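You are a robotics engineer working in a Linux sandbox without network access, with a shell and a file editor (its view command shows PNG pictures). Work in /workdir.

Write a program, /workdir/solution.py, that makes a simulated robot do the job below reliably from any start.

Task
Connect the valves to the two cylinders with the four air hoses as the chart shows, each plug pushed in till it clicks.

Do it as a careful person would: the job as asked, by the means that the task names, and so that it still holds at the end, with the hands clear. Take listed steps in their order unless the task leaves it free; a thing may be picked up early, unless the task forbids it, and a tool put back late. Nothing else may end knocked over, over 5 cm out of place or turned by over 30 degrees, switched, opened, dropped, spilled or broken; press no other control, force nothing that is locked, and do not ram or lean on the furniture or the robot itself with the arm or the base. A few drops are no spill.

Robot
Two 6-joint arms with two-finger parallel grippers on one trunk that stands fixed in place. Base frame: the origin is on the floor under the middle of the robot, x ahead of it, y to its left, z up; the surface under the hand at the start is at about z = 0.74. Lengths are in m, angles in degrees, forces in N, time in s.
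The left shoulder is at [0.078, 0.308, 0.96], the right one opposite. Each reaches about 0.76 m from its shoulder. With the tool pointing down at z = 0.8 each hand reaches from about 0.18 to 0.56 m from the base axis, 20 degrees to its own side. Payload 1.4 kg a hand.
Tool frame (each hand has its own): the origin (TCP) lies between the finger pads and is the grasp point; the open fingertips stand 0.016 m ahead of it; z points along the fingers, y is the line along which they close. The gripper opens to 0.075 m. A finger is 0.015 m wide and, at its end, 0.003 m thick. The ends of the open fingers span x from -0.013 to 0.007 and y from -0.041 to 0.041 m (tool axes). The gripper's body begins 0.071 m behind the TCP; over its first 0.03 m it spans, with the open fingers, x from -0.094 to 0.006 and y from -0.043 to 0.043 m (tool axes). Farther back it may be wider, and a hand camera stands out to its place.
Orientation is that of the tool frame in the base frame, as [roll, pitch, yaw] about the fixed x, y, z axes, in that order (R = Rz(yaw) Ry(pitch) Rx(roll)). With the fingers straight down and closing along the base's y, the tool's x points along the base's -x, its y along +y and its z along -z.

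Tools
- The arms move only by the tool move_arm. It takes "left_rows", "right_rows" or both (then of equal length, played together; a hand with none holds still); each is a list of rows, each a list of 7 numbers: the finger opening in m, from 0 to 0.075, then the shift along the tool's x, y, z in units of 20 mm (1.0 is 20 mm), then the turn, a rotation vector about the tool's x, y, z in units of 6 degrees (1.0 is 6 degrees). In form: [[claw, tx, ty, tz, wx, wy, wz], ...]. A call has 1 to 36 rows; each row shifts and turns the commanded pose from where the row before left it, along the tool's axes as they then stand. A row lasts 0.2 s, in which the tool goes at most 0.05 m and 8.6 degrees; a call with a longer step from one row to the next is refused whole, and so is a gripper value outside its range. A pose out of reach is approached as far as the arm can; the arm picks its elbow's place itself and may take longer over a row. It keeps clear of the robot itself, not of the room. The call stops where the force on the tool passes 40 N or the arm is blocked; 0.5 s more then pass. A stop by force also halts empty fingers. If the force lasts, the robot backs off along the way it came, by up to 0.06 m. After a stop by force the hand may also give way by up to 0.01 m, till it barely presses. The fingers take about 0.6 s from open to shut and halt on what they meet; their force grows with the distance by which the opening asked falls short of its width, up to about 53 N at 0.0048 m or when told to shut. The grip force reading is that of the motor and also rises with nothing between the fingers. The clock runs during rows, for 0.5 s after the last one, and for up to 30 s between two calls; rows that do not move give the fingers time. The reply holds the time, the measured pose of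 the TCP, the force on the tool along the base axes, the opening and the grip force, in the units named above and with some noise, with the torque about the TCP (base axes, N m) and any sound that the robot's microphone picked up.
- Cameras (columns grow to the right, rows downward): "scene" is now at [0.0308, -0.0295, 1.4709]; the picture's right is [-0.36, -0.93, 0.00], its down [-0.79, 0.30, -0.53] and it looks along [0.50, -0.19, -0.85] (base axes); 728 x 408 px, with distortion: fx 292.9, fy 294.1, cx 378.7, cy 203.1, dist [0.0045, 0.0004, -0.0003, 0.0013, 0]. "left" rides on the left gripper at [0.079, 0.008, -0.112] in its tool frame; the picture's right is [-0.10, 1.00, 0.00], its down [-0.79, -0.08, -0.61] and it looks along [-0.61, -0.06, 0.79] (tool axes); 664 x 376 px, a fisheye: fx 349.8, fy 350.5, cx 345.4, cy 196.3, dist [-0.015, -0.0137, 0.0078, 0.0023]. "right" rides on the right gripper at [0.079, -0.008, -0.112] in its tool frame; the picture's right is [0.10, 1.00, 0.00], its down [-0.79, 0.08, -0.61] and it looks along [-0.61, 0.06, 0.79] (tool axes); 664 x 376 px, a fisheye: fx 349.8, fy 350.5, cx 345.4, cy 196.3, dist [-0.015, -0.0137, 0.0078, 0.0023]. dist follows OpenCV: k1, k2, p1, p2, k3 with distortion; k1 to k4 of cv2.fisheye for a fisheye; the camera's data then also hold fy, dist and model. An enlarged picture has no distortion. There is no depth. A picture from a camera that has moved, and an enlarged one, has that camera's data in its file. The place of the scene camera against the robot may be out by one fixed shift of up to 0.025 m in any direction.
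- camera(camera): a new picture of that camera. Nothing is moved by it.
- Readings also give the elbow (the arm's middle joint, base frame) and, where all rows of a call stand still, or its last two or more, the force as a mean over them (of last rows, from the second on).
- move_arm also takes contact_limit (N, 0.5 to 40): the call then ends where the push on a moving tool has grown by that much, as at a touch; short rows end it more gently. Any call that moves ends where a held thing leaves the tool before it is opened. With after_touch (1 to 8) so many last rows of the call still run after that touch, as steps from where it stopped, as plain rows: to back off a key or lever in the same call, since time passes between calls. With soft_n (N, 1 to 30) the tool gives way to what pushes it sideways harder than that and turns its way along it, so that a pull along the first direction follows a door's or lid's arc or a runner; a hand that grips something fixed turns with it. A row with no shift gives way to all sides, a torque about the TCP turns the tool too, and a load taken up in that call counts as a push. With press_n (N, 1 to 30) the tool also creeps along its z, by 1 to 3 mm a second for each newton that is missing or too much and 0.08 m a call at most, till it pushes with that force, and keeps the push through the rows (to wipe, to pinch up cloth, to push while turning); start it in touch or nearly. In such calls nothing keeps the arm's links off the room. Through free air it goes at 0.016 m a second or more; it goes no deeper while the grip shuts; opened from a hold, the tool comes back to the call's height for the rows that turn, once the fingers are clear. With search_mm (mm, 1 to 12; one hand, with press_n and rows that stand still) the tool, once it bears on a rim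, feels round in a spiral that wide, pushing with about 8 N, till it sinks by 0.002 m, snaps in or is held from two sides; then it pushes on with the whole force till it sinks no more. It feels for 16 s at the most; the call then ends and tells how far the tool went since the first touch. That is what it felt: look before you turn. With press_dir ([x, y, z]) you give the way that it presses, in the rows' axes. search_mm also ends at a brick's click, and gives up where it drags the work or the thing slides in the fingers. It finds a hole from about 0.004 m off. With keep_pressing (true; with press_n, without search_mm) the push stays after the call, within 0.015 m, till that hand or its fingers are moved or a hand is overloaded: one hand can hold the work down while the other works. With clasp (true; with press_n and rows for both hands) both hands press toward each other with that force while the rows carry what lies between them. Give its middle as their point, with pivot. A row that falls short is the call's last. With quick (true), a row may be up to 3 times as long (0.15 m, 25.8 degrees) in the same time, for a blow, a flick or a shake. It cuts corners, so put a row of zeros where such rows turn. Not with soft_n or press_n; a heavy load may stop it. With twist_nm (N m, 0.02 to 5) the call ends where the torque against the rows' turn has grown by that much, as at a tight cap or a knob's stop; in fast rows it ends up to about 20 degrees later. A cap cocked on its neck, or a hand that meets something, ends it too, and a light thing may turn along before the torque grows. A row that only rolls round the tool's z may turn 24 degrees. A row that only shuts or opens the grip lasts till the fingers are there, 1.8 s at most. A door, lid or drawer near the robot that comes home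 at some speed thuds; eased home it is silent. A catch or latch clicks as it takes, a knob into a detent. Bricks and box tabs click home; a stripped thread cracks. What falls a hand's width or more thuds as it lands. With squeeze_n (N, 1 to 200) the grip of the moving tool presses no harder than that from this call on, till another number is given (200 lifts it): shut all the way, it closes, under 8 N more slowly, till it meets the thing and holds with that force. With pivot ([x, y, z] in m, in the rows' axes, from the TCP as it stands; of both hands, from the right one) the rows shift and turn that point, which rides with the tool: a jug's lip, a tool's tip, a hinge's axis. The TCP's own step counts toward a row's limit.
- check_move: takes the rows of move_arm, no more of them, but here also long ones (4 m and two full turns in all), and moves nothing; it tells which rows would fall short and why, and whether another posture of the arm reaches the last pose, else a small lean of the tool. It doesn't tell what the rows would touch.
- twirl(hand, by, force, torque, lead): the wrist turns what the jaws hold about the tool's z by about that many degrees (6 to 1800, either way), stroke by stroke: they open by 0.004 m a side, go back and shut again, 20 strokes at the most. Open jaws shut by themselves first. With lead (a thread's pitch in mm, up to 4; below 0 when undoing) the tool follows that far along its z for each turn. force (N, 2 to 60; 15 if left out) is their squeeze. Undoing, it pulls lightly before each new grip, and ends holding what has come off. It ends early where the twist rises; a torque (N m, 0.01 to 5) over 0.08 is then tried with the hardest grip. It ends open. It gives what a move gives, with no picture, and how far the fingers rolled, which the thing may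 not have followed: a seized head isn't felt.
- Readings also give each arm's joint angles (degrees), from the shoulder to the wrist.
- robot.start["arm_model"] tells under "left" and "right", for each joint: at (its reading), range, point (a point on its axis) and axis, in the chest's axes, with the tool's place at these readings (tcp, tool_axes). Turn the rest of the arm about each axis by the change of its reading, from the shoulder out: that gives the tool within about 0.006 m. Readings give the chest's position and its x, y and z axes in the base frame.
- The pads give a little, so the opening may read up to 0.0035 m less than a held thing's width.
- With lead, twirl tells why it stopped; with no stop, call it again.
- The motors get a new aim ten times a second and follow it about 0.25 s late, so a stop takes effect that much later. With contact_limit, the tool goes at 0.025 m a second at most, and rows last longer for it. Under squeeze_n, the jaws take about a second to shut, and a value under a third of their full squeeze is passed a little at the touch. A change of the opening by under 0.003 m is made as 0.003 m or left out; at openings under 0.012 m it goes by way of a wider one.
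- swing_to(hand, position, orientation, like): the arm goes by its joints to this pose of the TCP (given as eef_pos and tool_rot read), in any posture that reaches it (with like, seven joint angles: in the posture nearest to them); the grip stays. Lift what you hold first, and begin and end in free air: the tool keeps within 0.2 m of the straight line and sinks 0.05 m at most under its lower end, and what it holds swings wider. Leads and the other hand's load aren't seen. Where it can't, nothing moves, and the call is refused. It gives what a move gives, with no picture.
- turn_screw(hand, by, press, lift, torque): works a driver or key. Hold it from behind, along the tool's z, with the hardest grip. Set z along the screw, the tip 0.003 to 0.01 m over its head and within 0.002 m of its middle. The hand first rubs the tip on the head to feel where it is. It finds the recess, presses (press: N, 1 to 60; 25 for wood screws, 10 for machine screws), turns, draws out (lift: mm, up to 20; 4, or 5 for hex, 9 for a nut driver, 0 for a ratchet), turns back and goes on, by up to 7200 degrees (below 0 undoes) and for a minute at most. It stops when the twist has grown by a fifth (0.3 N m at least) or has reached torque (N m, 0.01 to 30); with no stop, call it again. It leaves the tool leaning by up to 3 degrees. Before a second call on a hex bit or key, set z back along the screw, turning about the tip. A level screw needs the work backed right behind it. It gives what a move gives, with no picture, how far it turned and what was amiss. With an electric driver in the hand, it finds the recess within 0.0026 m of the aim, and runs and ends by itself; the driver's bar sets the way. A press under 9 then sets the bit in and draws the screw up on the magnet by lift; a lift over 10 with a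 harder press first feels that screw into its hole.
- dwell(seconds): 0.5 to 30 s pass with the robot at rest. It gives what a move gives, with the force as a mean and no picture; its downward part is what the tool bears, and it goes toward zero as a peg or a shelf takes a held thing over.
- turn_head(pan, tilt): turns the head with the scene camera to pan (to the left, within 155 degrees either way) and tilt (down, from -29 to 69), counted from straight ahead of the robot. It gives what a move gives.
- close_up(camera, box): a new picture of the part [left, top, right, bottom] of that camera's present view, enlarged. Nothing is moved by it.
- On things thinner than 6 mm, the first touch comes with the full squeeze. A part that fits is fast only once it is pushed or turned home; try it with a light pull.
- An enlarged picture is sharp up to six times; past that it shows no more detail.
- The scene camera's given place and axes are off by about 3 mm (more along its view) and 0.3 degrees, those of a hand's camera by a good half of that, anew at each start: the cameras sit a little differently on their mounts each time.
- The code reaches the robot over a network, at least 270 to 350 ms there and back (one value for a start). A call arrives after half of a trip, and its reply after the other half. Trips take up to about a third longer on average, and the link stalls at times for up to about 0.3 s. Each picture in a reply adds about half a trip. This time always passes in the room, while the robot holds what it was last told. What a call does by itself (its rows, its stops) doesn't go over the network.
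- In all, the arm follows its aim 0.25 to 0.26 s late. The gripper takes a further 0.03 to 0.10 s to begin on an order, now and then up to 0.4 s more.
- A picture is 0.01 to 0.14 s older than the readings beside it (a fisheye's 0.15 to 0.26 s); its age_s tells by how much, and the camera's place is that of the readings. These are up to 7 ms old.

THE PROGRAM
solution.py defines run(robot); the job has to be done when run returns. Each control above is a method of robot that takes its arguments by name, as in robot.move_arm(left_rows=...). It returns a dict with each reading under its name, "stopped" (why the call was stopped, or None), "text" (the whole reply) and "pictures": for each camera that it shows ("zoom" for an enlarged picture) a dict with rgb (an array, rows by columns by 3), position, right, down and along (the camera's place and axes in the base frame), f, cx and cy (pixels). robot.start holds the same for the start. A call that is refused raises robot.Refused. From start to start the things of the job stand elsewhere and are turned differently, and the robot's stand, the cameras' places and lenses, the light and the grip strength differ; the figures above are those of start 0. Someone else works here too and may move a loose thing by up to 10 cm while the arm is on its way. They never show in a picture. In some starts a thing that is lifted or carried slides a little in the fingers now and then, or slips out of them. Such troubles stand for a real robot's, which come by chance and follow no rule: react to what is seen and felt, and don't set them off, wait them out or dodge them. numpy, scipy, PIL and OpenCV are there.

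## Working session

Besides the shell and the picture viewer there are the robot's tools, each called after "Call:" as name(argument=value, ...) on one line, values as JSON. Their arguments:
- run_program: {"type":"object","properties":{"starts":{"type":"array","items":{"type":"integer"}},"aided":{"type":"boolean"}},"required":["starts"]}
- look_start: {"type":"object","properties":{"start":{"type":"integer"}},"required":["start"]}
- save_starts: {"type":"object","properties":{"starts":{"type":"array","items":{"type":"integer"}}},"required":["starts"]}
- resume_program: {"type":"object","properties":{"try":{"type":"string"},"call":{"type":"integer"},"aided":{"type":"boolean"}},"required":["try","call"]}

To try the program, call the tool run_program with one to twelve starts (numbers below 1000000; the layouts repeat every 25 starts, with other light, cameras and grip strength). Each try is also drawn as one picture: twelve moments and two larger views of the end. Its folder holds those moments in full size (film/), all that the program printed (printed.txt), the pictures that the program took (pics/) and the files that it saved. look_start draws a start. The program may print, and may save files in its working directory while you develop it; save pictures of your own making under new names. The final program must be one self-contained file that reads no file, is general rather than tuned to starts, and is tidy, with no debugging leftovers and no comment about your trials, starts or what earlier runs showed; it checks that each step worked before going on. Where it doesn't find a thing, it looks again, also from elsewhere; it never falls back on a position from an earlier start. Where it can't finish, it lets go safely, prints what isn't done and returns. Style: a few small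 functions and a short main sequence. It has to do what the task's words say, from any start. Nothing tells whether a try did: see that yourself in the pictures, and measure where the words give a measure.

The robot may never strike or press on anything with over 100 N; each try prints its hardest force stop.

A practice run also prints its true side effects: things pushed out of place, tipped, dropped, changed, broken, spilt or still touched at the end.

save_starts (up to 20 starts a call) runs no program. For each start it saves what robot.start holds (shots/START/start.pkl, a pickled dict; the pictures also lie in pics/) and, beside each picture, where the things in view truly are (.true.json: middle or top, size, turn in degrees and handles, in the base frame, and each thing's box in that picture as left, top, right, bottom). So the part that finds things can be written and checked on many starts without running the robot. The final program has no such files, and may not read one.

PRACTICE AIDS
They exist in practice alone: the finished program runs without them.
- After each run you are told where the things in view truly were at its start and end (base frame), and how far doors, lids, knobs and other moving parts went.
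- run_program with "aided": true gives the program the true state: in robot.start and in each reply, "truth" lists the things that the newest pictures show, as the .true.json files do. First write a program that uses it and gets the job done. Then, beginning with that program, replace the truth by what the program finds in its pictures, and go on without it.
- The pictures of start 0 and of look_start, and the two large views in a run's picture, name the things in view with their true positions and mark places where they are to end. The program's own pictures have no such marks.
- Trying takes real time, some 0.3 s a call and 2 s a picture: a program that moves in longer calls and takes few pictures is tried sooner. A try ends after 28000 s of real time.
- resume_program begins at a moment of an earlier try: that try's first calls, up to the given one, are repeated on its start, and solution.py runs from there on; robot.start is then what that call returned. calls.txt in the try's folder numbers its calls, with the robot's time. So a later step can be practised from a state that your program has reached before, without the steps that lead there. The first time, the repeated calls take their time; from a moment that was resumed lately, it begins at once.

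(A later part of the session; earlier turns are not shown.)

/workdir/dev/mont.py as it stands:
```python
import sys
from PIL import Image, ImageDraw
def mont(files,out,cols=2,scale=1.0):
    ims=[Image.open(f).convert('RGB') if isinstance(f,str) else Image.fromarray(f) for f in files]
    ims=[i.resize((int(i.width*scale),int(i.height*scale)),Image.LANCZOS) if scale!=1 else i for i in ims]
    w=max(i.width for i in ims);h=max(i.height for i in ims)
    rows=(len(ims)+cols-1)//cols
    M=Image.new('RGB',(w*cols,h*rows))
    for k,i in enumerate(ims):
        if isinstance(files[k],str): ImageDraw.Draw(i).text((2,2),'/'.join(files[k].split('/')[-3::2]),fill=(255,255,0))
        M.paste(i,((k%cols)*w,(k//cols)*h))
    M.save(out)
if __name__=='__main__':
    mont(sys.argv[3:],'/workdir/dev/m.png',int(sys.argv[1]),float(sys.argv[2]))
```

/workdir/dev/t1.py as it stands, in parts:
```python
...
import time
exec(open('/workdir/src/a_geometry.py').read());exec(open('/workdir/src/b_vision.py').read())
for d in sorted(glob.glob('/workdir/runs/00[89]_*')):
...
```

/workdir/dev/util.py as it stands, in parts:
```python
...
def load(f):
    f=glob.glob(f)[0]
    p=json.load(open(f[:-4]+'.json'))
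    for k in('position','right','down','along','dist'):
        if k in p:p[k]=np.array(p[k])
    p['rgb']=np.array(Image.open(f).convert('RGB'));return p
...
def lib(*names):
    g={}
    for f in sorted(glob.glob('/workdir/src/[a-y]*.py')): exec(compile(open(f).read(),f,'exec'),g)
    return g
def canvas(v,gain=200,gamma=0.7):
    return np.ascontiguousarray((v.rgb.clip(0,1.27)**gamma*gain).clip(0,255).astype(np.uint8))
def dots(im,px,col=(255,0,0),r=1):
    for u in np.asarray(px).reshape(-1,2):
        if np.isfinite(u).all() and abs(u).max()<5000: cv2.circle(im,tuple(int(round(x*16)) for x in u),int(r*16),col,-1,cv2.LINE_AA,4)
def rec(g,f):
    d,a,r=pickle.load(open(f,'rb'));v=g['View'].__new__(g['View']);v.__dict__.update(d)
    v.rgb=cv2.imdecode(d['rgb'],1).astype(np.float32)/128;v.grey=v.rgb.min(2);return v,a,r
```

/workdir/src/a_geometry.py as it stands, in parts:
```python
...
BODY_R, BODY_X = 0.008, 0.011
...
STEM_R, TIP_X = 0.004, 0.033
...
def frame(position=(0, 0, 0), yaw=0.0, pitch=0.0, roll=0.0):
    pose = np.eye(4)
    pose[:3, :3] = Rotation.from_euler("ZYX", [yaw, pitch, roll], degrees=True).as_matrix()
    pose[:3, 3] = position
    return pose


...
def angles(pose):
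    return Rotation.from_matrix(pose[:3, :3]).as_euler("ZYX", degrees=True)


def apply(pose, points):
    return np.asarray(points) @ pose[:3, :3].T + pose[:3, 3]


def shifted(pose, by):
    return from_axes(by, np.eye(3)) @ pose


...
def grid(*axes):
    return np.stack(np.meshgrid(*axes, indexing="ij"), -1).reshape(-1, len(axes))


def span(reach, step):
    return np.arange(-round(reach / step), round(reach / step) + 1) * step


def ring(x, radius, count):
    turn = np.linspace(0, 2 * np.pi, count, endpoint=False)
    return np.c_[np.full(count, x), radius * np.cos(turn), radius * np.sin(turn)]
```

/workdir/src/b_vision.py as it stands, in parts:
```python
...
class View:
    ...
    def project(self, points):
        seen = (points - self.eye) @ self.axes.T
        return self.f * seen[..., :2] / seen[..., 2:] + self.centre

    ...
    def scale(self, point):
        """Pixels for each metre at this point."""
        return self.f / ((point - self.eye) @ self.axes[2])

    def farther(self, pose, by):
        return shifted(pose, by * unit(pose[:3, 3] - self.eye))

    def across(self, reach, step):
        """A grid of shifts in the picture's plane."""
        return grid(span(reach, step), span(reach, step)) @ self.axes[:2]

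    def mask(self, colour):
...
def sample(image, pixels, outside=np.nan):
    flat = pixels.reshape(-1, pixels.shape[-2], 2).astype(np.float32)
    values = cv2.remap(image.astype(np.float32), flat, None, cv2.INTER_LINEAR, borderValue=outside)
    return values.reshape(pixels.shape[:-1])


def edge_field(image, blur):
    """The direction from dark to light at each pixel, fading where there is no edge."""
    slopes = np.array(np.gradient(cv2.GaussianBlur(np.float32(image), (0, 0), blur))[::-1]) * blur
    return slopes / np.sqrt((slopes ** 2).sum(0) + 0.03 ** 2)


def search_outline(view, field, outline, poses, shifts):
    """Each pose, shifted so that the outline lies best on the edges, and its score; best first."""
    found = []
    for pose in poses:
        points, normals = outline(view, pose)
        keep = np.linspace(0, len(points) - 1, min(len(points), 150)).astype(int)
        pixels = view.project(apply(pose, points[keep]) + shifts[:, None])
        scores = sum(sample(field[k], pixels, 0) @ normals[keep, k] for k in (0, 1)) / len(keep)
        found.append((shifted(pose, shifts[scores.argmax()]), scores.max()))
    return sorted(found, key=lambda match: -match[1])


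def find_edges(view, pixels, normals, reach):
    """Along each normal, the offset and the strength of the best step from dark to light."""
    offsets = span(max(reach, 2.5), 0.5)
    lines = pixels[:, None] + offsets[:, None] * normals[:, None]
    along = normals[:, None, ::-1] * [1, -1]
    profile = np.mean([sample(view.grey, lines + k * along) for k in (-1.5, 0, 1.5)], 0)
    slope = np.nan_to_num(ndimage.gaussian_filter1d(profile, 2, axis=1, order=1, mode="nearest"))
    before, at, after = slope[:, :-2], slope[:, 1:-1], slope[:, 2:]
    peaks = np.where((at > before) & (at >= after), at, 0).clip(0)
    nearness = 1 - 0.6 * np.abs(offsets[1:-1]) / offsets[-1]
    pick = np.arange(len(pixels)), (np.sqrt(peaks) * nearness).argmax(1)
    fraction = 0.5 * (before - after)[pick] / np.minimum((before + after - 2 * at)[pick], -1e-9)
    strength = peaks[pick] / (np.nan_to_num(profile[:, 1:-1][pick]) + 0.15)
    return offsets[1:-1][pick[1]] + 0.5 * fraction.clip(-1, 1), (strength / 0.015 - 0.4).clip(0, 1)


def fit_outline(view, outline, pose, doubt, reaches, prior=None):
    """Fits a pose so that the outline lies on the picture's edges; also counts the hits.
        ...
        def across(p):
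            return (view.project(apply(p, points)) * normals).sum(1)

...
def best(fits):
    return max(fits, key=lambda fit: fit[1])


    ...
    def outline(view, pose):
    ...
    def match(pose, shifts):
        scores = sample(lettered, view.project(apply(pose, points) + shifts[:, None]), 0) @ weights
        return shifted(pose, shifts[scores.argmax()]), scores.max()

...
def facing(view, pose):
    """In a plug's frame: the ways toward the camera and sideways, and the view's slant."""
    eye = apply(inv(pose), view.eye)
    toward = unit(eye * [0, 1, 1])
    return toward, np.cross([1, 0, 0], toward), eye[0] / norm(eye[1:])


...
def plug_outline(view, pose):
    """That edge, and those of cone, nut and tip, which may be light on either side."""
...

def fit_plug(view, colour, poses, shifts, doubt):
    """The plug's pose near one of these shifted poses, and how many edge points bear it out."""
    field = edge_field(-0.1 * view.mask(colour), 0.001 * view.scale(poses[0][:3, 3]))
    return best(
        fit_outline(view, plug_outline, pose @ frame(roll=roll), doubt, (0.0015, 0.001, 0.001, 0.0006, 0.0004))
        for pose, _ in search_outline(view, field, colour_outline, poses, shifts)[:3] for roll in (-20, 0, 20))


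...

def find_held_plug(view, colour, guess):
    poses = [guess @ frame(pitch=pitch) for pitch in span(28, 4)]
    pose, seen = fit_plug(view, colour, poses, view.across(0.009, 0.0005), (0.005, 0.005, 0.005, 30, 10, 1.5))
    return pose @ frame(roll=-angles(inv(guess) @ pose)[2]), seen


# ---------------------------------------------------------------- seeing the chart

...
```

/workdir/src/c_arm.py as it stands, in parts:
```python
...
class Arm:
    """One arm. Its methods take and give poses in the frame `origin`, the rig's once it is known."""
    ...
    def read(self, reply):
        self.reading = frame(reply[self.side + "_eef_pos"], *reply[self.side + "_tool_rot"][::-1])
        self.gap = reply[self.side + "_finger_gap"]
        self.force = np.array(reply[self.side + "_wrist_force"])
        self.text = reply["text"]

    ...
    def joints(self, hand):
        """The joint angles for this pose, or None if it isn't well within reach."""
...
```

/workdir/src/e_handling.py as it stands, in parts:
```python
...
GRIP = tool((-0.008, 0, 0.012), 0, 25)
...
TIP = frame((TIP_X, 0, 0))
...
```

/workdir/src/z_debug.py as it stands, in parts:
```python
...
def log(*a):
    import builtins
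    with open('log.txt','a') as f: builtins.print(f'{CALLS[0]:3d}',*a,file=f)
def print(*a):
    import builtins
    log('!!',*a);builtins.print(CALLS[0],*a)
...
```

View /workdir/dev/m.png

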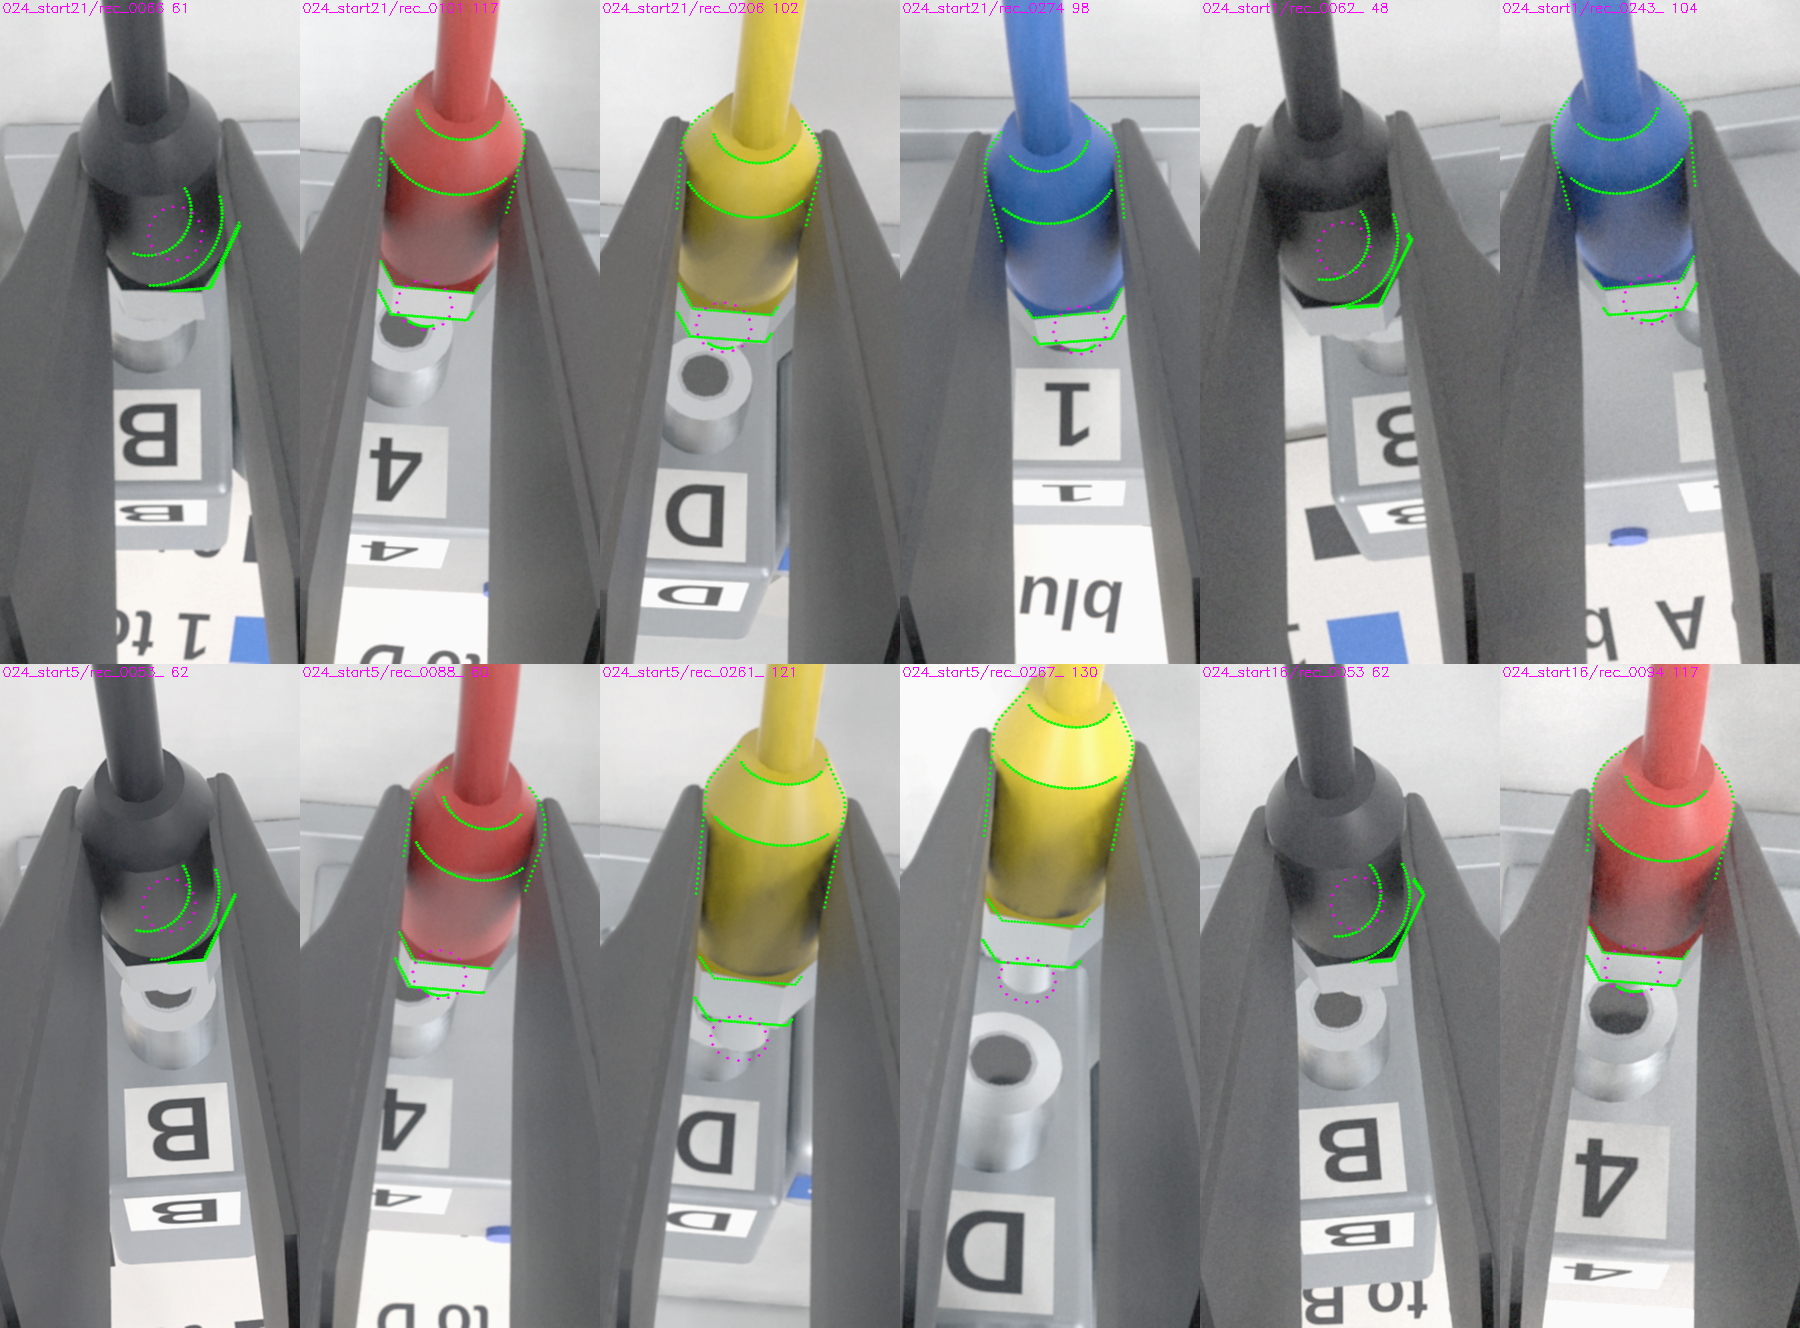

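```bash
cd /workdir && python3 - <<'E'
import re
s=open('src/b_vision.py').read()
old=s[s.index('def search_outline'):s.index('def find_edges')]
new='''def search_outline(view, field, outline, poses, shifts):
    """Each pose, shifted so that the outline lies best on the edges, and its score; best first."""
    found = []
    for pose in poses:
        points, normals = outline(view, pose)
        keep = np.linspace(0, len(points) - 1, min(len(points), 200)).astype(int)
        pixels = view.project(apply(pose, points[keep]) + shifts[:, None])
        scores = sum(sample(field[k], pixels, 0) * normals[keep, k] for k in (0, 1)).clip(0).mean(1)
        found.append((shifted(pose, shifts[scores.argmax()]), scores.max()))
    return sorted(found, key=lambda match: -match[1])


'''
s=s.replace(old,new)
old=s[s.index('def fit_plug'):s.index('# ---------------------------------------------------------------- seeing the chart')]
new='''def held_outline(view, pose):
    """The same without the body's sides, which lie against the fingers."""
    points, normals = plug_outline(view, pose)
    keep = np.abs(points[:, 0]) > BODY_X - 0.0001
    return points[keep], normals[keep]


def fit_plug(view, outline, found, doubt):
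    """The best fit near these finds, at any roll of the nut."""
    return best(fit_outline(view, outline, pose @ frame(roll=roll), doubt,
                            (0.001, 0.001, 0.0006, 0.0004, 0.0004))
                for pose, _ in found for roll in (-30, -15, 0, 15))


def find_loose_plug(view, colour, guess, reach):
    poses = [view.farther(guess, by) @ frame(yaw=yaw)
             for by, yaw in grid(span(0.6 * reach, 0.012), span(900 * reach, 6))]
    field = edge_field(-0.1 * view.mask(colour), 0.001 * view.scale(guess[:3, 3]))
    found = search_outline(view, field, colour_outline, poses, view.across(reach, 0.0015))
    pose, hits = fit_plug(view, plug_outline, found[:3], (0.02, 0.02, 0.02, 20, 8, 10))
    return frame(pose[:3, 3], *angles(pose)[:2]), hits


def find_held_plug(view, colour, guess):
    poses = [view.farther(guess, by) @ frame(pitch=pitch)
             for by, pitch in grid(span(0.005, 0.005), np.arange(-36, 15, 1.5))]
    field = edge_field(np.sqrt(view.grey), 0.0002 * view.scale(guess[:3, 3]))
    shifts = grid(span(0.004, 0.0004), span(0.009, 0.0004)) @ view.axes[:2]
    found = search_outline(view, field, held_outline, poses, shifts)
    pose, hits = fit_plug(view, held_outline, found[:5], (0.005, 0.005, 0.005, 30, 10, 1.5))
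    return pose @ frame(roll=-angles(inv(guess) @ pose)[2]), hits, pose


'''
s=s.replace(old,new)
open('src/b_vision.py','w').write(s)
E
cat > dev/t9.py <<'E'
from util import *
import time
g=lib();globals().update(g)
fs=sys.argv[2:]
ims=[]
for f in fs:
    v,a,r0=rec(g,f);im=canvas(v,220,0.55);r=r0
    t=time.time()
    if sys.argv[1]=='new': r=g['find_held_plug'](v,*a)
    d=inv(r0[0])@r[0]
    print(f[5:25],a[0],round(r0[1]),round(r[1]),(d[:3,3]*1000).round(1),angles(d).round(1),'vs guess',((inv(a[1])@r[0]@TIP)[:3,3]*1000-[33,0,0]).round(1),round(time.time()-t,1))
    if sys.argv[1]!='raw':
        P=r[-1] if len(r)>2 else r[0]
        p,n=held_outline(v,P);dots(im,v.project(apply(P,p))[::2],(0,255,0),0.6)
        dots(im,v.project(apply(r[0],ring(TIP_X,STEM_R,16))),(255,0,255),0.8)
    c=v.project(apply(r[0],(0.003,0,0))).astype(int);x=np.clip(c[0]-110,0,im.shape[1]-220);y=np.clip(c[1]-190,0,im.shape[0]-350)
    im=np.ascontiguousarray(im[y:y+350,x:x+220]);cv2.putText(im,f[14:25]+f' {r[1]:.0f}',(2,12),0,0.45,(255,0,255))
    ims.append(im)
mont(ims,'dev/m.png',min(8,len(ims)))
E
python3 dev/t9.py new runs/024_start*/rec*held*
```

```text
024_start1/rec_0062_ black 48 98 [-1.6  0.5 -4.6] [  1.  -28.4  -0.4] vs guess [ 0.6 -2.   1.9] 1.6
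024_start1/rec_0097_ red 112 113 [-0. -0.  0.] [ 0.  0. -0.] vs guess [-3.   0.7  0.2] 1.5
024_start1/rec_0103_ red 123 123 [-0.1 -0.   0. ] [-0.  0.  0.] vs guess [-0.1 -0.2 -0. ] 1.6
024_start1/rec_0175_ yellow 113 112 [-0.4 -0.   0.2] [ 0.1  0.1 -0. ] vs guess [-3.   0.5 -0.8] 1.6
024_start1/rec_0181_ yellow 122 120 [-0.5 -0.   0.3] [0.1 0.1 0. ] vs guess [-0.2 -1.  -0. ] 1.7
024_start1/rec_0243_ blue 104 99 [-0.1  0.   0.1] [-0.  0.  0.] vs guess [-1.2 -2.3 -0.8] 1.5
024_start1/rec_0249_ blue 112 110 [-0.1 -0.   0.1] [-0.  0.  0.] vs guess [-0.8 -0.2 -0.1] 1.6
024_start1/rec_0312_ blue 104 99 [ 0.5  0.  -0.3] [-0.  -0.2 -0. ] vs guess [ 2.7 -2.2  2.7] 1.6
024_start1/rec_0318_ blue 92 104 [-5.8  0.6  3.1] [-1.3  1.  -0. ] vs guess [-2.   0.7  0.1] 1.6
024_start16/rec_0053 black 62 113 [-4.2  0.2 -4.5] [ -0.5 -27.6   0.3] vs guess [-0.5 -1.   0.5] 1.7
024_start16/rec_0088 red 105 104 [-0.1 -0.   0. ] [ 0.  0. -0.] vs guess [-4.5  1.5  0.1] 1.6
024_start16/rec_0094 red 117 116 [-0.2 -0.   0.1] [-0.  0.  0.] vs guess [-0.2  0.1 -0. ] 1.5
024_start16/rec_0118 red 105 102 [-0.1 -0.   0.1] [ 0.  0. -0.] vs guess [-2.2  1.5  0.9] 1.7
024_start16/rec_0124 red 113 114 [-0. -0.  0.] [ 0.1 -0.  -0. ] vs guess [-0.2 -0.9  0.5] 1.6
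024_start16/rec_0336 blue 117 117 [-0.2  0.   0.1] [-0.   0.1 -0. ] vs guess [-2.9 -1.   2.5] 1.6
024_start16/rec_0342 blue 125 124 [-0.2 -0.   0.1] [-0.   0.1  0. ] vs guess [-0.4  0.8 -0.2] 1.8
024_start16/rec_0427 blue 116 113 [-0.2  0.   0.1] [ 0.   0.1 -0. ] vs guess [-1.3 -0.4  1. ] 1.5
024_start16/rec_0433 blue 118 117 [-0.2  0.   0.1] [-0.1  0.1  0. ] vs guess [ 0.1 -0.  -0.1] 1.8
024_start21/rec_0066 black 61 102 [-2.2  0.4 -3.9] [ -1.  -26.1   0.5] vs guess [-2.7  1.5  0.8] 1.6
024_start21/rec_0101 red 117 115 [-0.1 -0.   0. ] [ 0. -0. -0.] vs guess [-2.6 -1.4  0.8] 1.6
024_start21/rec_0107 red 120 117 [ 0. -0. -0.] [ 0.  0. -0.] vs guess [ 0.1 -0.1 -0.3] 1.6
024_start21/rec_0206 yellow 102 100 [-0.2  0.   0.1] [-0.   0.1 -0. ] vs guess [-0.4 -1.2  3. ] 1.7
024_start21/rec_0212 yellow 121 118 [-0.4  0.   0.3] [0.  0.2 0. ] vs guess [0.3 0.2 0.3] 1.6
024_start21/rec_0274 blue 98 90 [-1.   0.   0.6] [-0.1  0.2 -0. ] vs guess [3.9 1.1 1.6] 1.6
024_start21/rec_0280 blue 102 96 [-4.3  0.2  2.4] [-0.6  1.1 -0. ] vs guess [-3.2  0.2  1.5] 1.6
024_start21/rec_0304 blue 122 111 [-0.3  0.   0.2] [-0.1  0.1 -0. ] vs guess [-1.7  1.4  1.5] 1.6
024_start21/rec_0310 blue 125 123 [-0.2 -0.   0.1] [-0.1  0.   0. ] vs guess [-2.1 -0.7  1.1] 1.6
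024_start5/rec_0053_ black 62 93 [-2.2  0.3 -4.1] [ -0.  -26.3   0. ] vs guess [-0.6  0.8  1.4] 1.6
024_start5/rec_0088_ red 60 96 [-1.1 -0.6  0.3] [ 2.  -1.3 -0.1] vs guess [ 2.   1.6 -0.7] 1.6
024_start5/rec_0104_ red 111 109 [-0.1 -0.   0. ] [ 0.  0. -0.] vs guess [-3.1  0.8  0.5] 1.6
024_start5/rec_0110_ red 113 112 [-0. -0.  0.] [-0.  0. -0.] vs guess [-0.1  0.1  0. ] 1.6
024_start5/rec_0261_ yellow 121 122 [-1.6 -0.1  1.5] [0.1 1.  0. ] vs guess [-4.4  1.1 11.7] 1.6
024_start5/rec_0267_ yellow 130 126 [-1.1 -0.1  1. ] [ 0.1  0.7 -0. ] vs guess [-1.3 -0.1  1.2] 1.5
024_start5/rec_0328_ blue 104 102 [-0.7 -0.   0.4] [-0.   0.2 -0. ] vs guess [-1.4  0.6  1.5] 1.5
024_start5/rec_0334_ blue 107 106 [-0.6 -0.   0.3] [ 0.1  0.2 -0. ] vs guess [-0.9  0.4  0.3] 1.6
```

View /workdir/dev/m.png

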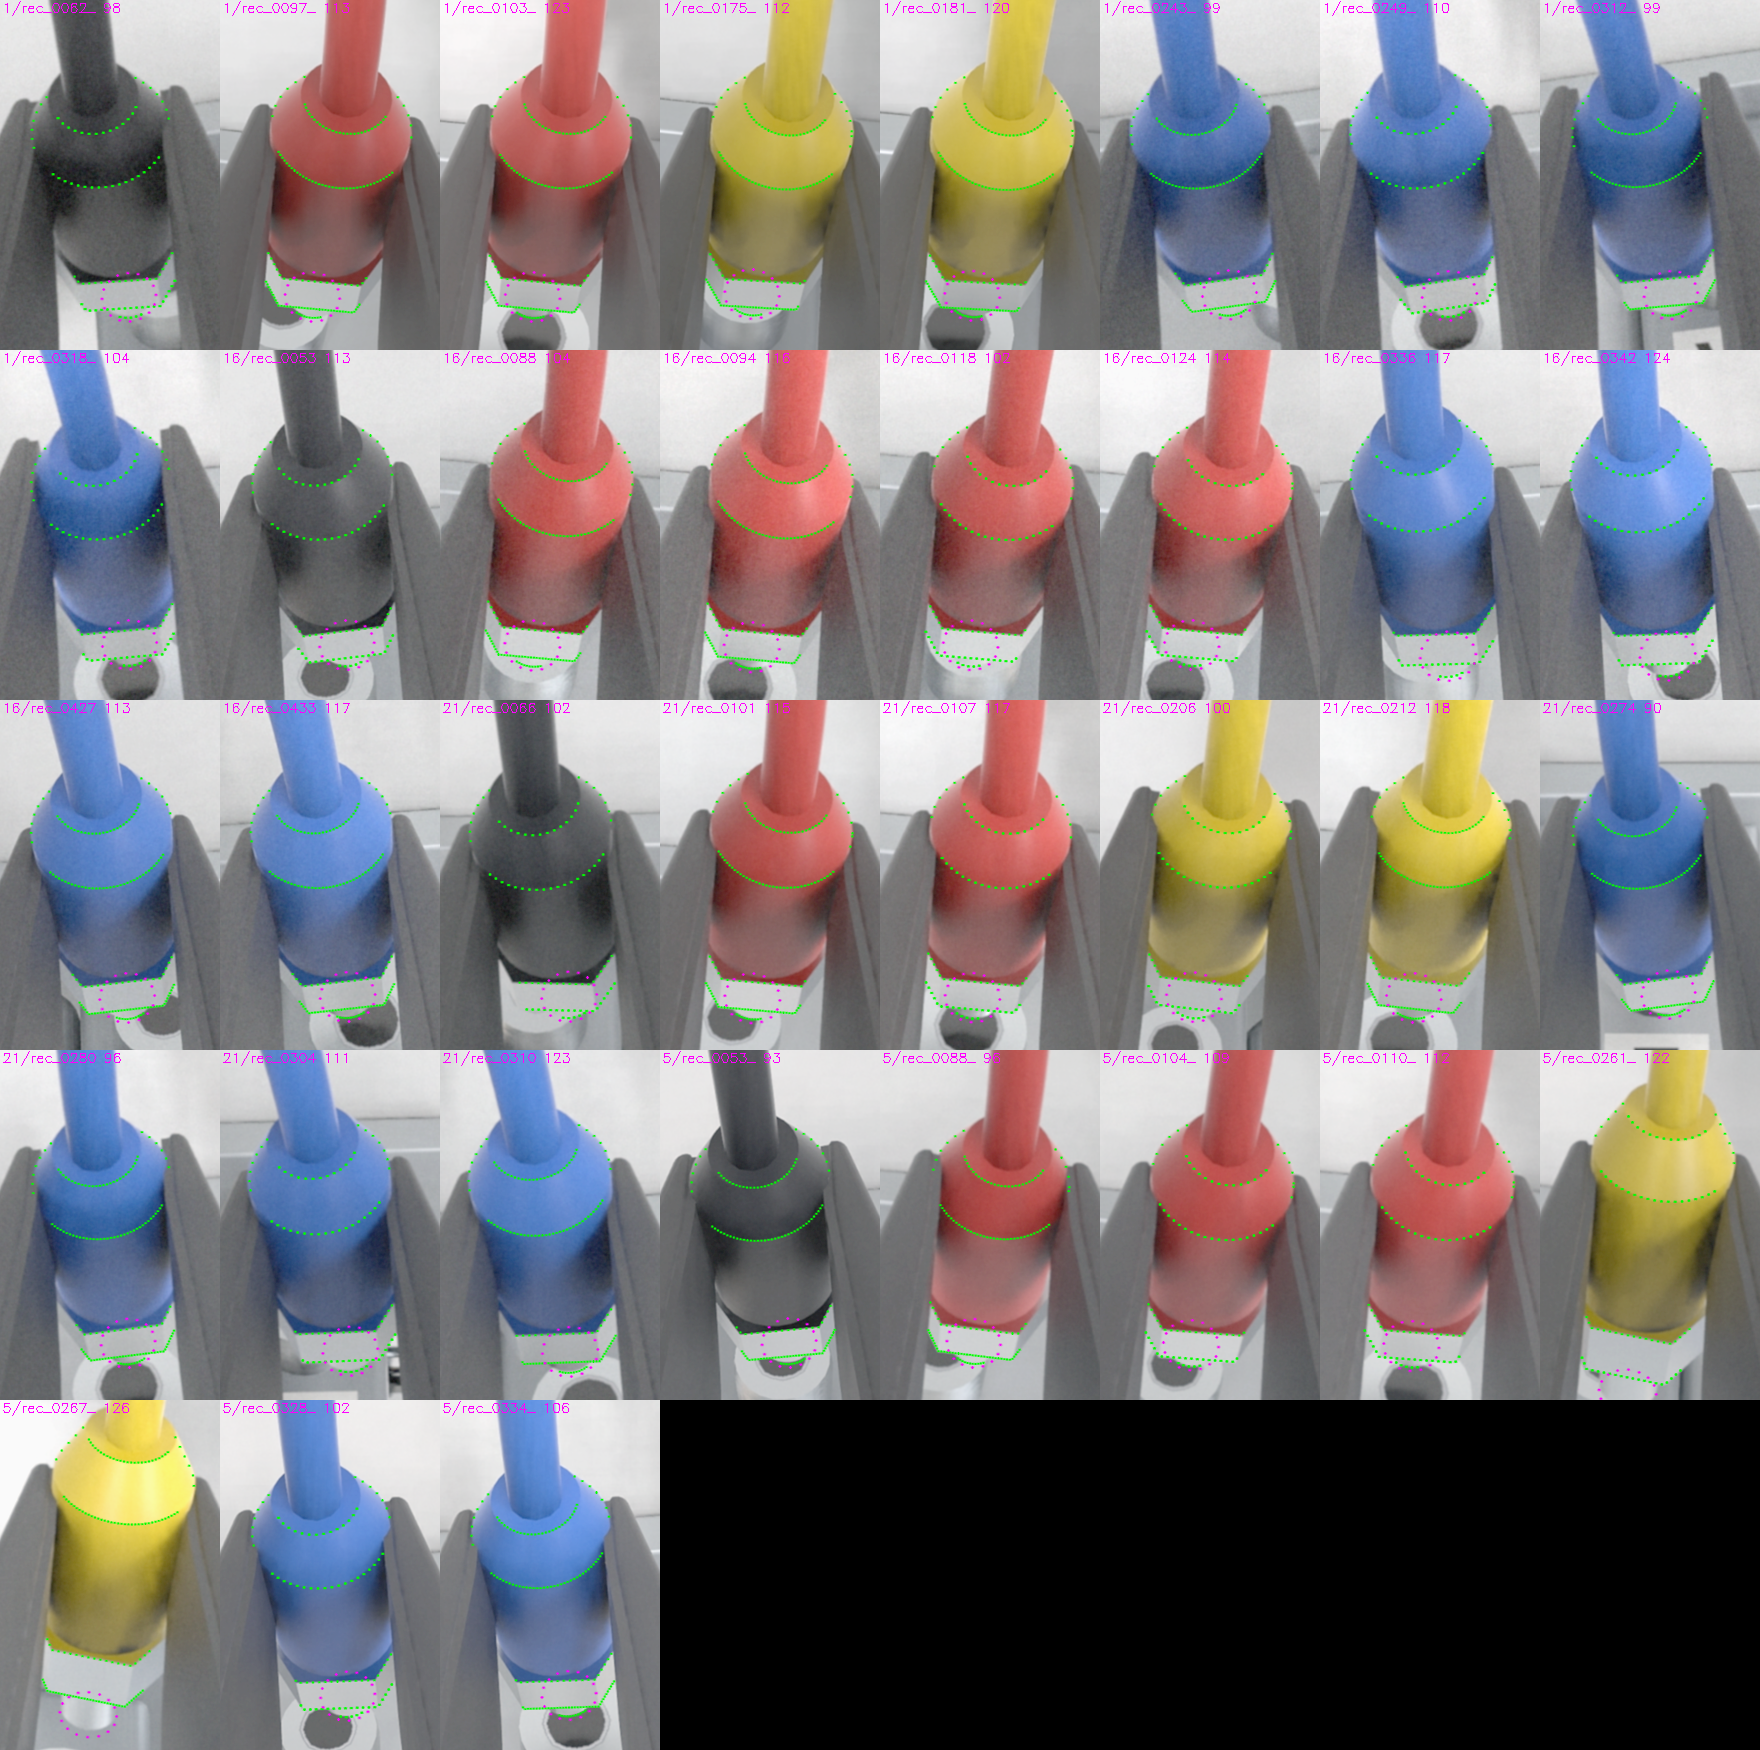

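```bash
cd /workdir && cat > dev/t10.py <<'E'
from util import *
g=lib();globals().update(g)
def mk(w):
    def o(view,pose):
        points, normals = plug_outline(view, pose)
        keep = np.abs(points @ facing(view,pose)[1]) < w
        return points[keep], normals[keep]
    return o
import re
for f in sorted(glob.glob('runs/024_start*/rec*held*')):
    v,a,r0=rec(g,f)
    n=int(f.split('rec_')[1][:4]);L=open(os.path.dirname(f)+'/log.txt').read().split('\n')
    l=[x for x in L if x.startswith(f'{n:3d}   held')][0];nums=[float(x) for x in re.findall(r'-?\d+\.\d*',l)]
    M=frame(np.array(nums[:3])/1000,*nums[3:6])@inv(r0[0])
    out=[]
    for w in (None,0.007,0.0064):
        g['held_outline']=held_outline if w is None else mk(w)
        r=g['find_held_plug'](v,*a);P=M@r[0]
        out.append('%5.1f %5.1f %5.1f | %4.1f %5.1f | %3d'%(*(P[:3,3]*1000),*angles(P)[:2],r[1]))
    t=[re.findall(r'-?\d+\.\d*',x)[0] for x in L if x.startswith(f'{n+4:3d}   touch') or x.startswith(f'{n+5:3d}   13 N')]
    print(f[14:25].ljust(12),'   '.join(out),t)
E
python3 dev/t10.py
```

```text
1/rec_0062_    0.7  -2.0   1.7 | -0.1  -0.4 |  98    -0.9  -2.0   2.5 |  0.1   0.1 |  93     1.7  -2.1   1.1 |  0.3  -0.6 |  90 []
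1/rec_0097_   -2.9   0.8   0.6 | -0.1   0.8 | 112     0.3   0.9  -1.2 | -0.2  -0.2 | 108     0.7   0.9  -1.4 | -0.3  -0.3 | 103 []
1/rec_0103_   -3.1   0.5   0.6 | -0.0   0.8 | 122    -3.1   0.5   0.7 | -0.0   0.8 | 118    -3.2   0.5   0.7 | -0.0   0.9 | 114 ['3.3', '10.4']
1/rec_0175_   -3.0   0.7   0.1 | -0.3   1.6 | 111    -3.6   0.7   0.5 | -0.3   1.8 | 106    -1.5   0.7  -0.7 | -0.5   1.1 | 103 []
1/rec_0181_   -2.9  -0.2  -0.1 | -0.4   1.5 | 120    -3.0  -0.2  -0.1 | -0.5   1.6 | 114    -3.1  -0.2  -0.0 | -0.5   1.6 | 108 ['4.3', '11.2']
1/rec_0243_   -1.2  -2.3  -0.1 |  0.1   1.2 |  98    -1.4  -2.3  -0.0 |  0.1   1.3 |  94    -1.4  -2.3  -0.0 |  0.1   1.3 |  91 []
1/rec_0249_   -1.9  -2.4  -0.2 | -0.0   1.2 | 109    -2.1  -2.4  -0.1 | -0.0   1.3 | 103    -2.1  -2.4  -0.1 | -0.0   1.3 |  97 ['3.5', '10.3']
1/rec_0312_    2.8  -2.5   2.1 |  0.4  -0.9 |  98     1.6  -2.5   2.8 |  0.4  -0.5 |  91     3.8  -2.5   1.6 |  0.6  -1.2 |  92 []
1/rec_0318_    0.2  -1.7   2.9 |  0.1  -0.0 | 103     0.2  -1.7   2.9 |  0.2  -0.0 | 100    -0.0  -1.7   3.1 |  0.2   0.0 |  98 ['7.', '14.7']
16/rec_0053   -0.5  -0.9   1.2 | -0.3   1.2 | 112    -0.6  -0.8   1.2 | -0.3   1.2 | 102    -0.6  -0.8   1.2 | -0.4   1.2 |  97 []
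16/rec_0088   -4.5   1.5   0.6 |  0.1   1.0 | 104    -4.4   1.5   0.6 |  0.1   1.0 |  95    -4.3   1.5   0.6 |  0.0   1.0 |  89 []
16/rec_0094   -4.6   1.6   0.7 | -0.0   1.0 | 115    -4.5   1.6   0.6 | -0.0   1.0 | 107    -4.5   1.6   0.7 | -0.1   1.0 | 102 ['3.4', '10.7']
16/rec_0118   -2.2   1.8   1.3 | -0.5   0.7 | 101    -2.1   1.8   1.2 | -0.5   0.7 |  98    -2.0   1.8   1.1 | -0.5   0.7 |  94 []
16/rec_0124   -2.3   0.8   1.7 | -0.4   0.7 | 114    -2.2   0.8   1.6 | -0.5   0.7 | 109    -2.2   0.8   1.6 | -0.5   0.7 | 105 ['1.9', '10.8']
16/rec_0336   -2.9  -0.9   1.6 | -0.2  -1.6 | 116    -2.8  -0.9   1.6 | -0.3  -1.6 | 103    -2.8  -0.9   1.6 | -0.3  -1.6 |  97 []
16/rec_0342   -3.1  -0.2   1.3 | -0.1  -1.5 | 124    -3.2  -0.2   1.4 | -0.2  -1.5 | 110    -3.4  -0.2   1.5 | -0.2  -1.4 | 105 ['3.4', '10.3']
16/rec_0427   -1.3  -0.3   1.4 | -0.2   0.7 | 113    -1.2  -0.3   1.4 | -0.2   0.7 | 102    -1.2  -0.3   1.4 | -0.3   0.7 |  99 []
16/rec_0433   -1.0  -0.5   1.3 | -0.1   0.8 | 116    -1.1  -0.5   1.4 | -0.1   0.8 | 106    -1.1  -0.5   1.4 | -0.1   0.8 | 103 ['3.1', '9.9']
21/rec_0066   -2.7   1.3   1.4 |  0.2   1.2 | 102    -2.7   1.3   1.5 |  0.2   1.3 |  93    -2.7   1.3   1.4 |  0.1   1.2 |  88 []
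21/rec_0101   -2.7  -1.2   1.0 | -0.4   0.5 | 114    -2.6  -1.2   1.0 | -0.4   0.5 | 106    -2.7  -1.2   1.1 | -0.4   0.5 | 101 []
21/rec_0107   -2.4  -1.4   0.7 | -0.3   0.6 | 117    -2.4  -1.4   0.7 | -0.3   0.6 | 111    -2.6  -1.4   0.8 | -0.3   0.7 | 106 ['3.', '9.9']
21/rec_0206   -0.4  -1.2   2.6 | -0.0  -0.5 | 100    -0.8  -1.2   2.9 | -0.0  -0.4 | 100    -1.0  -1.2   2.9 | -0.1  -0.4 |  97 []
21/rec_0212    0.1  -1.1   2.8 |  0.0  -0.7 | 117    -0.5  -1.1   3.1 | -0.0  -0.5 | 115    -0.5  -1.1   3.1 | -0.1  -0.5 | 112 ['2.8', '10.9']
21/rec_0274    3.9   0.9   1.2 |  0.2  -0.5 |  90     3.2   0.9   1.6 |  0.3  -0.3 |  90     3.0   0.9   1.7 |  0.3  -0.2 |  87 []
21/rec_0280    1.7   1.3   2.6 |  0.1   0.1 |  95     1.5   1.2   2.7 |  0.3   0.2 |  92     1.5   1.2   2.7 |  0.3   0.2 |  90 ['6.3', '13.2']
21/rec_0304   -1.7   1.2   1.1 |  0.5  -0.9 | 111    -1.8   1.2   1.1 |  0.6  -0.9 | 104    -0.9   1.2   0.6 |  0.7  -1.2 | 100 []
21/rec_0310   -3.5   0.5   2.2 |  0.3  -0.5 | 123    -3.5   0.5   2.2 |  0.3  -0.4 | 115    -3.6   0.5   2.3 |  0.3  -0.4 | 107 ['2.7', '9.2']
5/rec_0053_   -0.5   0.7   1.8 |  0.2   0.8 |  92    -2.2   0.7   2.7 |  0.2   1.4 |  87    -2.2   0.7   2.7 |  0.2   1.4 |  86 []
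5/rec_0088_    2.0   1.4  -0.2 |  0.4   0.7 |  96     1.7   1.4  -0.0 |  0.3   0.8 |  92     1.8   1.4  -0.1 |  0.3   0.8 |  89 []
5/rec_0104_   -3.1   0.9   1.4 | -0.2   1.6 | 108    -1.5   1.0   0.6 | -0.3   1.2 | 101    -2.9   0.9   1.4 | -0.3   1.6 |  96 []
5/rec_0110_   -3.1   1.0   1.3 | -0.1   1.4 | 112    -3.1   1.0   1.3 | -0.1   1.4 | 103    -3.1   1.0   1.3 | -0.1   1.4 |  99 ['3.', '10.1']
5/rec_0261_   -3.3   1.3   3.6 | -0.3 -14.2 | 121    -3.4   1.3   3.6 | -0.3 -14.2 | 115    -2.7   1.4   3.3 | -0.4 -14.5 | 110 []
5/rec_0267_   -3.2   1.3   3.9 | -0.3 -14.4 | 125    -3.2   1.3   3.9 | -0.3 -14.4 | 118    -3.2   1.3   3.9 | -0.3 -14.4 | 114 ['3.4', '10.5']
5/rec_0328_   -1.4   0.7   1.5 | -0.2   0.1 | 101    -1.6   0.7   1.6 | -0.2   0.2 |  98    -1.6   0.7   1.6 | -0.2   0.2 |  93 []
5/rec_0334_   -1.5   0.9   1.6 |  0.0   0.2 | 106    -1.5   0.9   1.6 |  0.1   0.2 | 103    -1.6   0.9   1.7 |  0.1   0.2 |  99 ['3.5', '10.6']
```

```bash
cd /workdir && python3 - <<'E'
s=open('src/b_vision.py').read()
s=s.replace('''    keep = np.abs(points[:, 0]) > BODY_X - 0.0001
''','''    keep = np.abs(points @ facing(view, pose)[1]) < BODY_R - 0.001
''').replace('hits, pose\n','hits\n')
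open('src/b_vision.py','w').write(s)
E
cat > dev/t11.py <<'E'
from util import *
g=lib();globals().update(g)
class R: start=pickle.load(open('shots/21/start.pkl','rb'))
arm=Arm(R,'right');print(np.degrees(arm.limits))
g['JOINT_SPARE'][:]=-50
for x,y,h in ((0.294,-0.371,-70),(0.28,-0.33,-70),(0.28,-0.30,-75),(0.27,-0.30,-85),(0.32,-0.33,-55),(0.30,-0.33,-30),(0.30,-0.2,-60),(0.3,0,60),(0.26,0,80),(0.26,-0.1,90)):
  for z in (0,0.12):
    H=frame((x,y,0.749+z),h)@GRIP;j=arm.joints(H)
    print(x,y,h,z,None if j is None else np.degrees(j).round(),apply(H,arm.camera.eye).round(3))
for s in range(25):
    t=json.load(open(glob.glob(f'shots/{s}/pics/*scene.true.json')[0]))
    if s==0: print([ (k['name']) for k in (t if isinstance(t,list) else t['things'])])
E
python3 dev/t11.py; grep -h "rig" runs/024*/log.txt | grep -v right
```

```text
[[-148.  173.]
 [ -88.  118.]
 [   2.  175.]
 [ -88.   88.]
 [   2.  178.]
 [-118.  118.]]
0.294 -0.371 -70 0 [ -9.  12. 150.   5. 112.  59.] [ 0.243 -0.255  0.829]
0.294 -0.371 -70 0.12 [ -9. -10. 136.  41. 112.  59.] [ 0.243 -0.255  0.949]
0.28 -0.33 -70 0 [  2.  10. 153.   9. 114.  70.] [ 0.229 -0.214  0.829]
0.28 -0.33 -70 0.12 [  2. -13. 138.  46. 114.  70.] [ 0.229 -0.214  0.949]
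0.28 -0.3 -75 0 [ 10.  12. 149.  16. 115.  85.] [ 0.239 -0.18   0.829]
0.28 -0.3 -75 0.12 [ 10.  -9. 136.  51. 115.  85.] [ 0.239 -0.18   0.949]
0.27 -0.3 -85 0 [ 11.  13. 149.  21. 115.  96.] [ 0.251 -0.174  0.829]
0.27 -0.3 -85 0.12 [ 11.  -9. 135.  56. 115.  96.] [ 0.251 -0.174  0.949]
0.32 -0.33 -55 0 [  0.  14. 147.   3. 110.  53.] [ 0.24  -0.231  0.829]
0.32 -0.33 -55 0.12 [  0.  -7. 134.  38. 110.  53.] [ 0.24  -0.231  0.949]
0.3 -0.33 -30 0 [ -3.   9. 157.  -8. 101.  25.] [ 0.186 -0.274  0.829]
0.3 -0.33 -30 0.12 [ -3. -17. 142.  32. 101.  25.] [ 0.186 -0.274  0.949]
0.3 -0.2 -60 0 [ 31.  20. 138.  23. 115.  91.] [ 0.229 -0.094  0.829]
0.3 -0.2 -60 0.12 [ 31.   2. 126.  53. 115.  91.] [ 0.229 -0.094  0.949]
0.3 0 60 0 [ 50.  30. 123.   2.  86.  -9.] [ 0.244 -0.114  0.829]
0.3 0 60 0.12 [ 50.  14. 113.  28.  86.  -9.] [ 0.244 -0.114  0.949]
0.26 0 80 0 [ 54.  27. 128.   2.  79. -24.] [ 0.246 -0.126  0.829]
0.26 0 80 0.12 [ 54.  10. 117.  30.  79. -24.] [ 0.246 -0.126  0.949]
0.26 -0.1 90 0 [ 39.  17. 143.   3.  71. -48.] [ 0.268 -0.227  0.829]
0.26 -0.1 90 0.12 [ 39.  -3. 131.  36.  71. -48.] [ 0.268 -0.227  0.949]
['blue air hose', 'blue hose plug', 'blue hose plug', 'black air hose', 'black hose plug', 'yellow air hose', 'yellow hose plug', 'yellow hose plug', 'red air hose', 'red hose plug', 'red hose plug', 'hose chart']
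  5 rig [484.2 -36.7 743.2] [-0.1 -0.   0. ] 729
  5 rig [491.7  11.3 747.1] [ 0.1 -0.  -0. ] 752
  5 rig [465.6 -32.8 742. ] [-0.2 -0.   0. ] 772
  5 rig [464.3  43.  740.2] [ 0.1 -0.  -0. ] 758
```

```bash
cd /workdir && grep -E "^(27[3-9]|28[0-9]) " runs/024_start5/log.txt | cut -c1-260; sed -n '278,283p' runs/024_start5/calls.txt | cut -c1-300; grep -h -B3 "gap 0.018" runs/024_start16/log.txt | cut -c1-120; grep -h "  down" runs/024*/log.txt | awk '{$1="";print}' | sed 's/down//' | tr -d '[]' | awk '{printf "%s,%s,%s f%s | ", $1,$2,$3,$9}'
```

```text
273      >> ['heard: snap', 'stopped in row 14 (right hand): the arm was blocked; the commanded pose is now the measured one'] [0.3, -0.6, 0.3] [-1.8, 0.2, -3.5]
273 !! yellow hose: the right arm stopped: stopped in row 14 (right hand): the arm was blocked; the commanded pose is now the measured one
274   set down [-7.8 -1.2 16.1]
278 fetch yellow right [-179.2 -257.4    3. ] [162.8   0.    0. ] 0.04
281      >> ['stopped in row 1 (right hand): the force on the tool passed its limit at 40 N (the readings are from after the stop); the commanded pose is now the measured one'] [-0.6, -0.9, -0.2] [-0.1, 0.6, 1.1]
281 !! yellow hose: the right arm stopped: stopped in row 1 (right hand): the force on the tool passed its limit at 40 N (the readings are from after the stop); the commanded pose is now the measured one
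282   set down [ 0.4 -0.6  2.6]
286 fetch yellow right [-179.4 -257.3    3. ] [159.1   0.    0. ] 0.04
289   hose gap 0.0041 [ 0.2 -1.6  8.4]
289   lay [-165.     0.     8.7] [-25.   0.   0.] 0.0739528313476099
278 670.9 s close_up
279 676.5 s move_arm
280 678.2 s move_arm
281 679.5 s move_arm
282 680.5 s move_arm
283 681.8 s move_arm
213   loose [-172.7  -28.8    9.2] [-68.6  -6.1   0. ] 136
215   loose [-174.4  -27.3   11. ] [-68.5  -5.1   0. ] 123
217   down [0.3 0.1 0.8] [ 0.3 -0.1  0.5] [0.2 0.  1.3]
218   gap 0.0181
--
251   loose [-161.7  -32.8    9.1] [-65.1  -7.3  -0. ] 139
253   loose [-162.8  -31.6   11.2] [-65.3  -6.8   0. ] 131
255   down [2.1 0.6 0.5] [ 0.3 -0.4  0.7] [-0.7  1.5  0.9]
256   gap 0.0185
--
289   loose [-163.1  -31.     9. ] [-62.7  -7.3   0. ] 141
291   loose [-165.2  -29.4   10.8] [-63.3  -6.6   0. ] 132
293   down [ 1.3 -0.2  0.9] [ 0.5 -0.8  0.3] [ 0.2 -0.9  1.6]
294   gap 0.0185
-0.6,-0.6,1.4 f2. | 0.3,-0.2,0.8 f3.8 | -0.5,0.2,0.1 f0.9 | -0.2,-0.7,1. f3.6 | -0.4,0.4,0.8 f0.4 | -2.6,1.,2. f0. | 2.1,2.,2.1 f1.1 | 2.8,4.5,0.5 f2.6 | -1.3,1.4,0.5 f0.9 | 0.7,3.5,2.1 f0.1 | 0.6,-1.7,1.1 f0.1 | -0.3,-0.5,-0.5 f-0.5 | -0.6,-0.3,-0.2 f0.4 | 0.3,-0.6,-0.6 f0.8 | -1.2,-0.3,1.1 f2.2 | 0.8,-0.,0.7 f1.6 | -0.3,0.2,0.9 f1.3 | -1.,-0.5,1.8 f3.1 | -0.3,-0.7,0.8 f0.4 | 0.9,1.1,-0. f1. | -2.1,0.9,1.1 f-0.4 | 0.1,0.4,0. f1.7 | 0.1,0.3,0.2 f0. | -0.,0.8,0.5 f1.1 | 0.3,0.1,0.8 f1.3 | -0.5,0.4,-0.4 f0.3 | 0.2,0.5,0.4 f0.3 | 2.1,0.6,0.5 f0.9 | -0.8,0.5,-0.4 f0.6 | 0.5,0.7,0.1 f-0.6 | 1.3,-0.2,0.9 f1.6 | -0.7,-0.3,0.1 f1. | -1.2,1.5,0.8 f3.8 | 0.,0.8,0. f1.6 | 0.2,-1.,-0.5 f0.3 | -0.7,0.6,-0.4 f10.8 | -0.6,0.1,-1.3 f0.4 | -2.1,0.5,-0.4 f0.4 | 0.6,-1.3,0.2 f0.5 | -0.7,-0.7,4. f3.4 | 0.6,-0.4,1.1 f1. | 0.9,0.1,0.6 f-0.2 | -0.8,-1.2,2.1 f3.4 | -0.3,0.3,0.2 f-0.2 | 0.3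,-1.,0.4 f0.7 | 0.,0.1,0.2 f0.1 | -1.1,0.9,1.2 f2.2 | -0.5,3.1,2.4 f0.1 | -1.4,-2.8,-1.4 f1. | -3.2,2.2,1.4 f2.5 | -0.8,1.6,-0.8 f1.6 | 1.,-0.9,1.7 f3.4 | 0.2,-0.5,0.5 f1. | 0.,-1.8,0.6 f0.8 | -0.8,-0.2,1. f0.2 | -0.5,-0.1,0.2 f1.2 | -0.8,-1.,1.6 f0.2 | 0.,-0.2,0.3 f1.1 | -2.6,-0.7,0.3 f1.9 | -0.7,-0.2,-0.3 f0.9 | 1.,1.,1.1 f1.2 | 0.6,1.2,-0.7 f0.4 | -0.,1.5,-0.1 f0.9 | -0.2,0.7,0.3 f0.9 | 0.3,0.,-0.3 f0.1 | 1.2,-1.3,-1.4 f0.1 | -1.1,-0.4,0.8 f1.1 | -0.7,1.4,0.9 f0.9 | 
```

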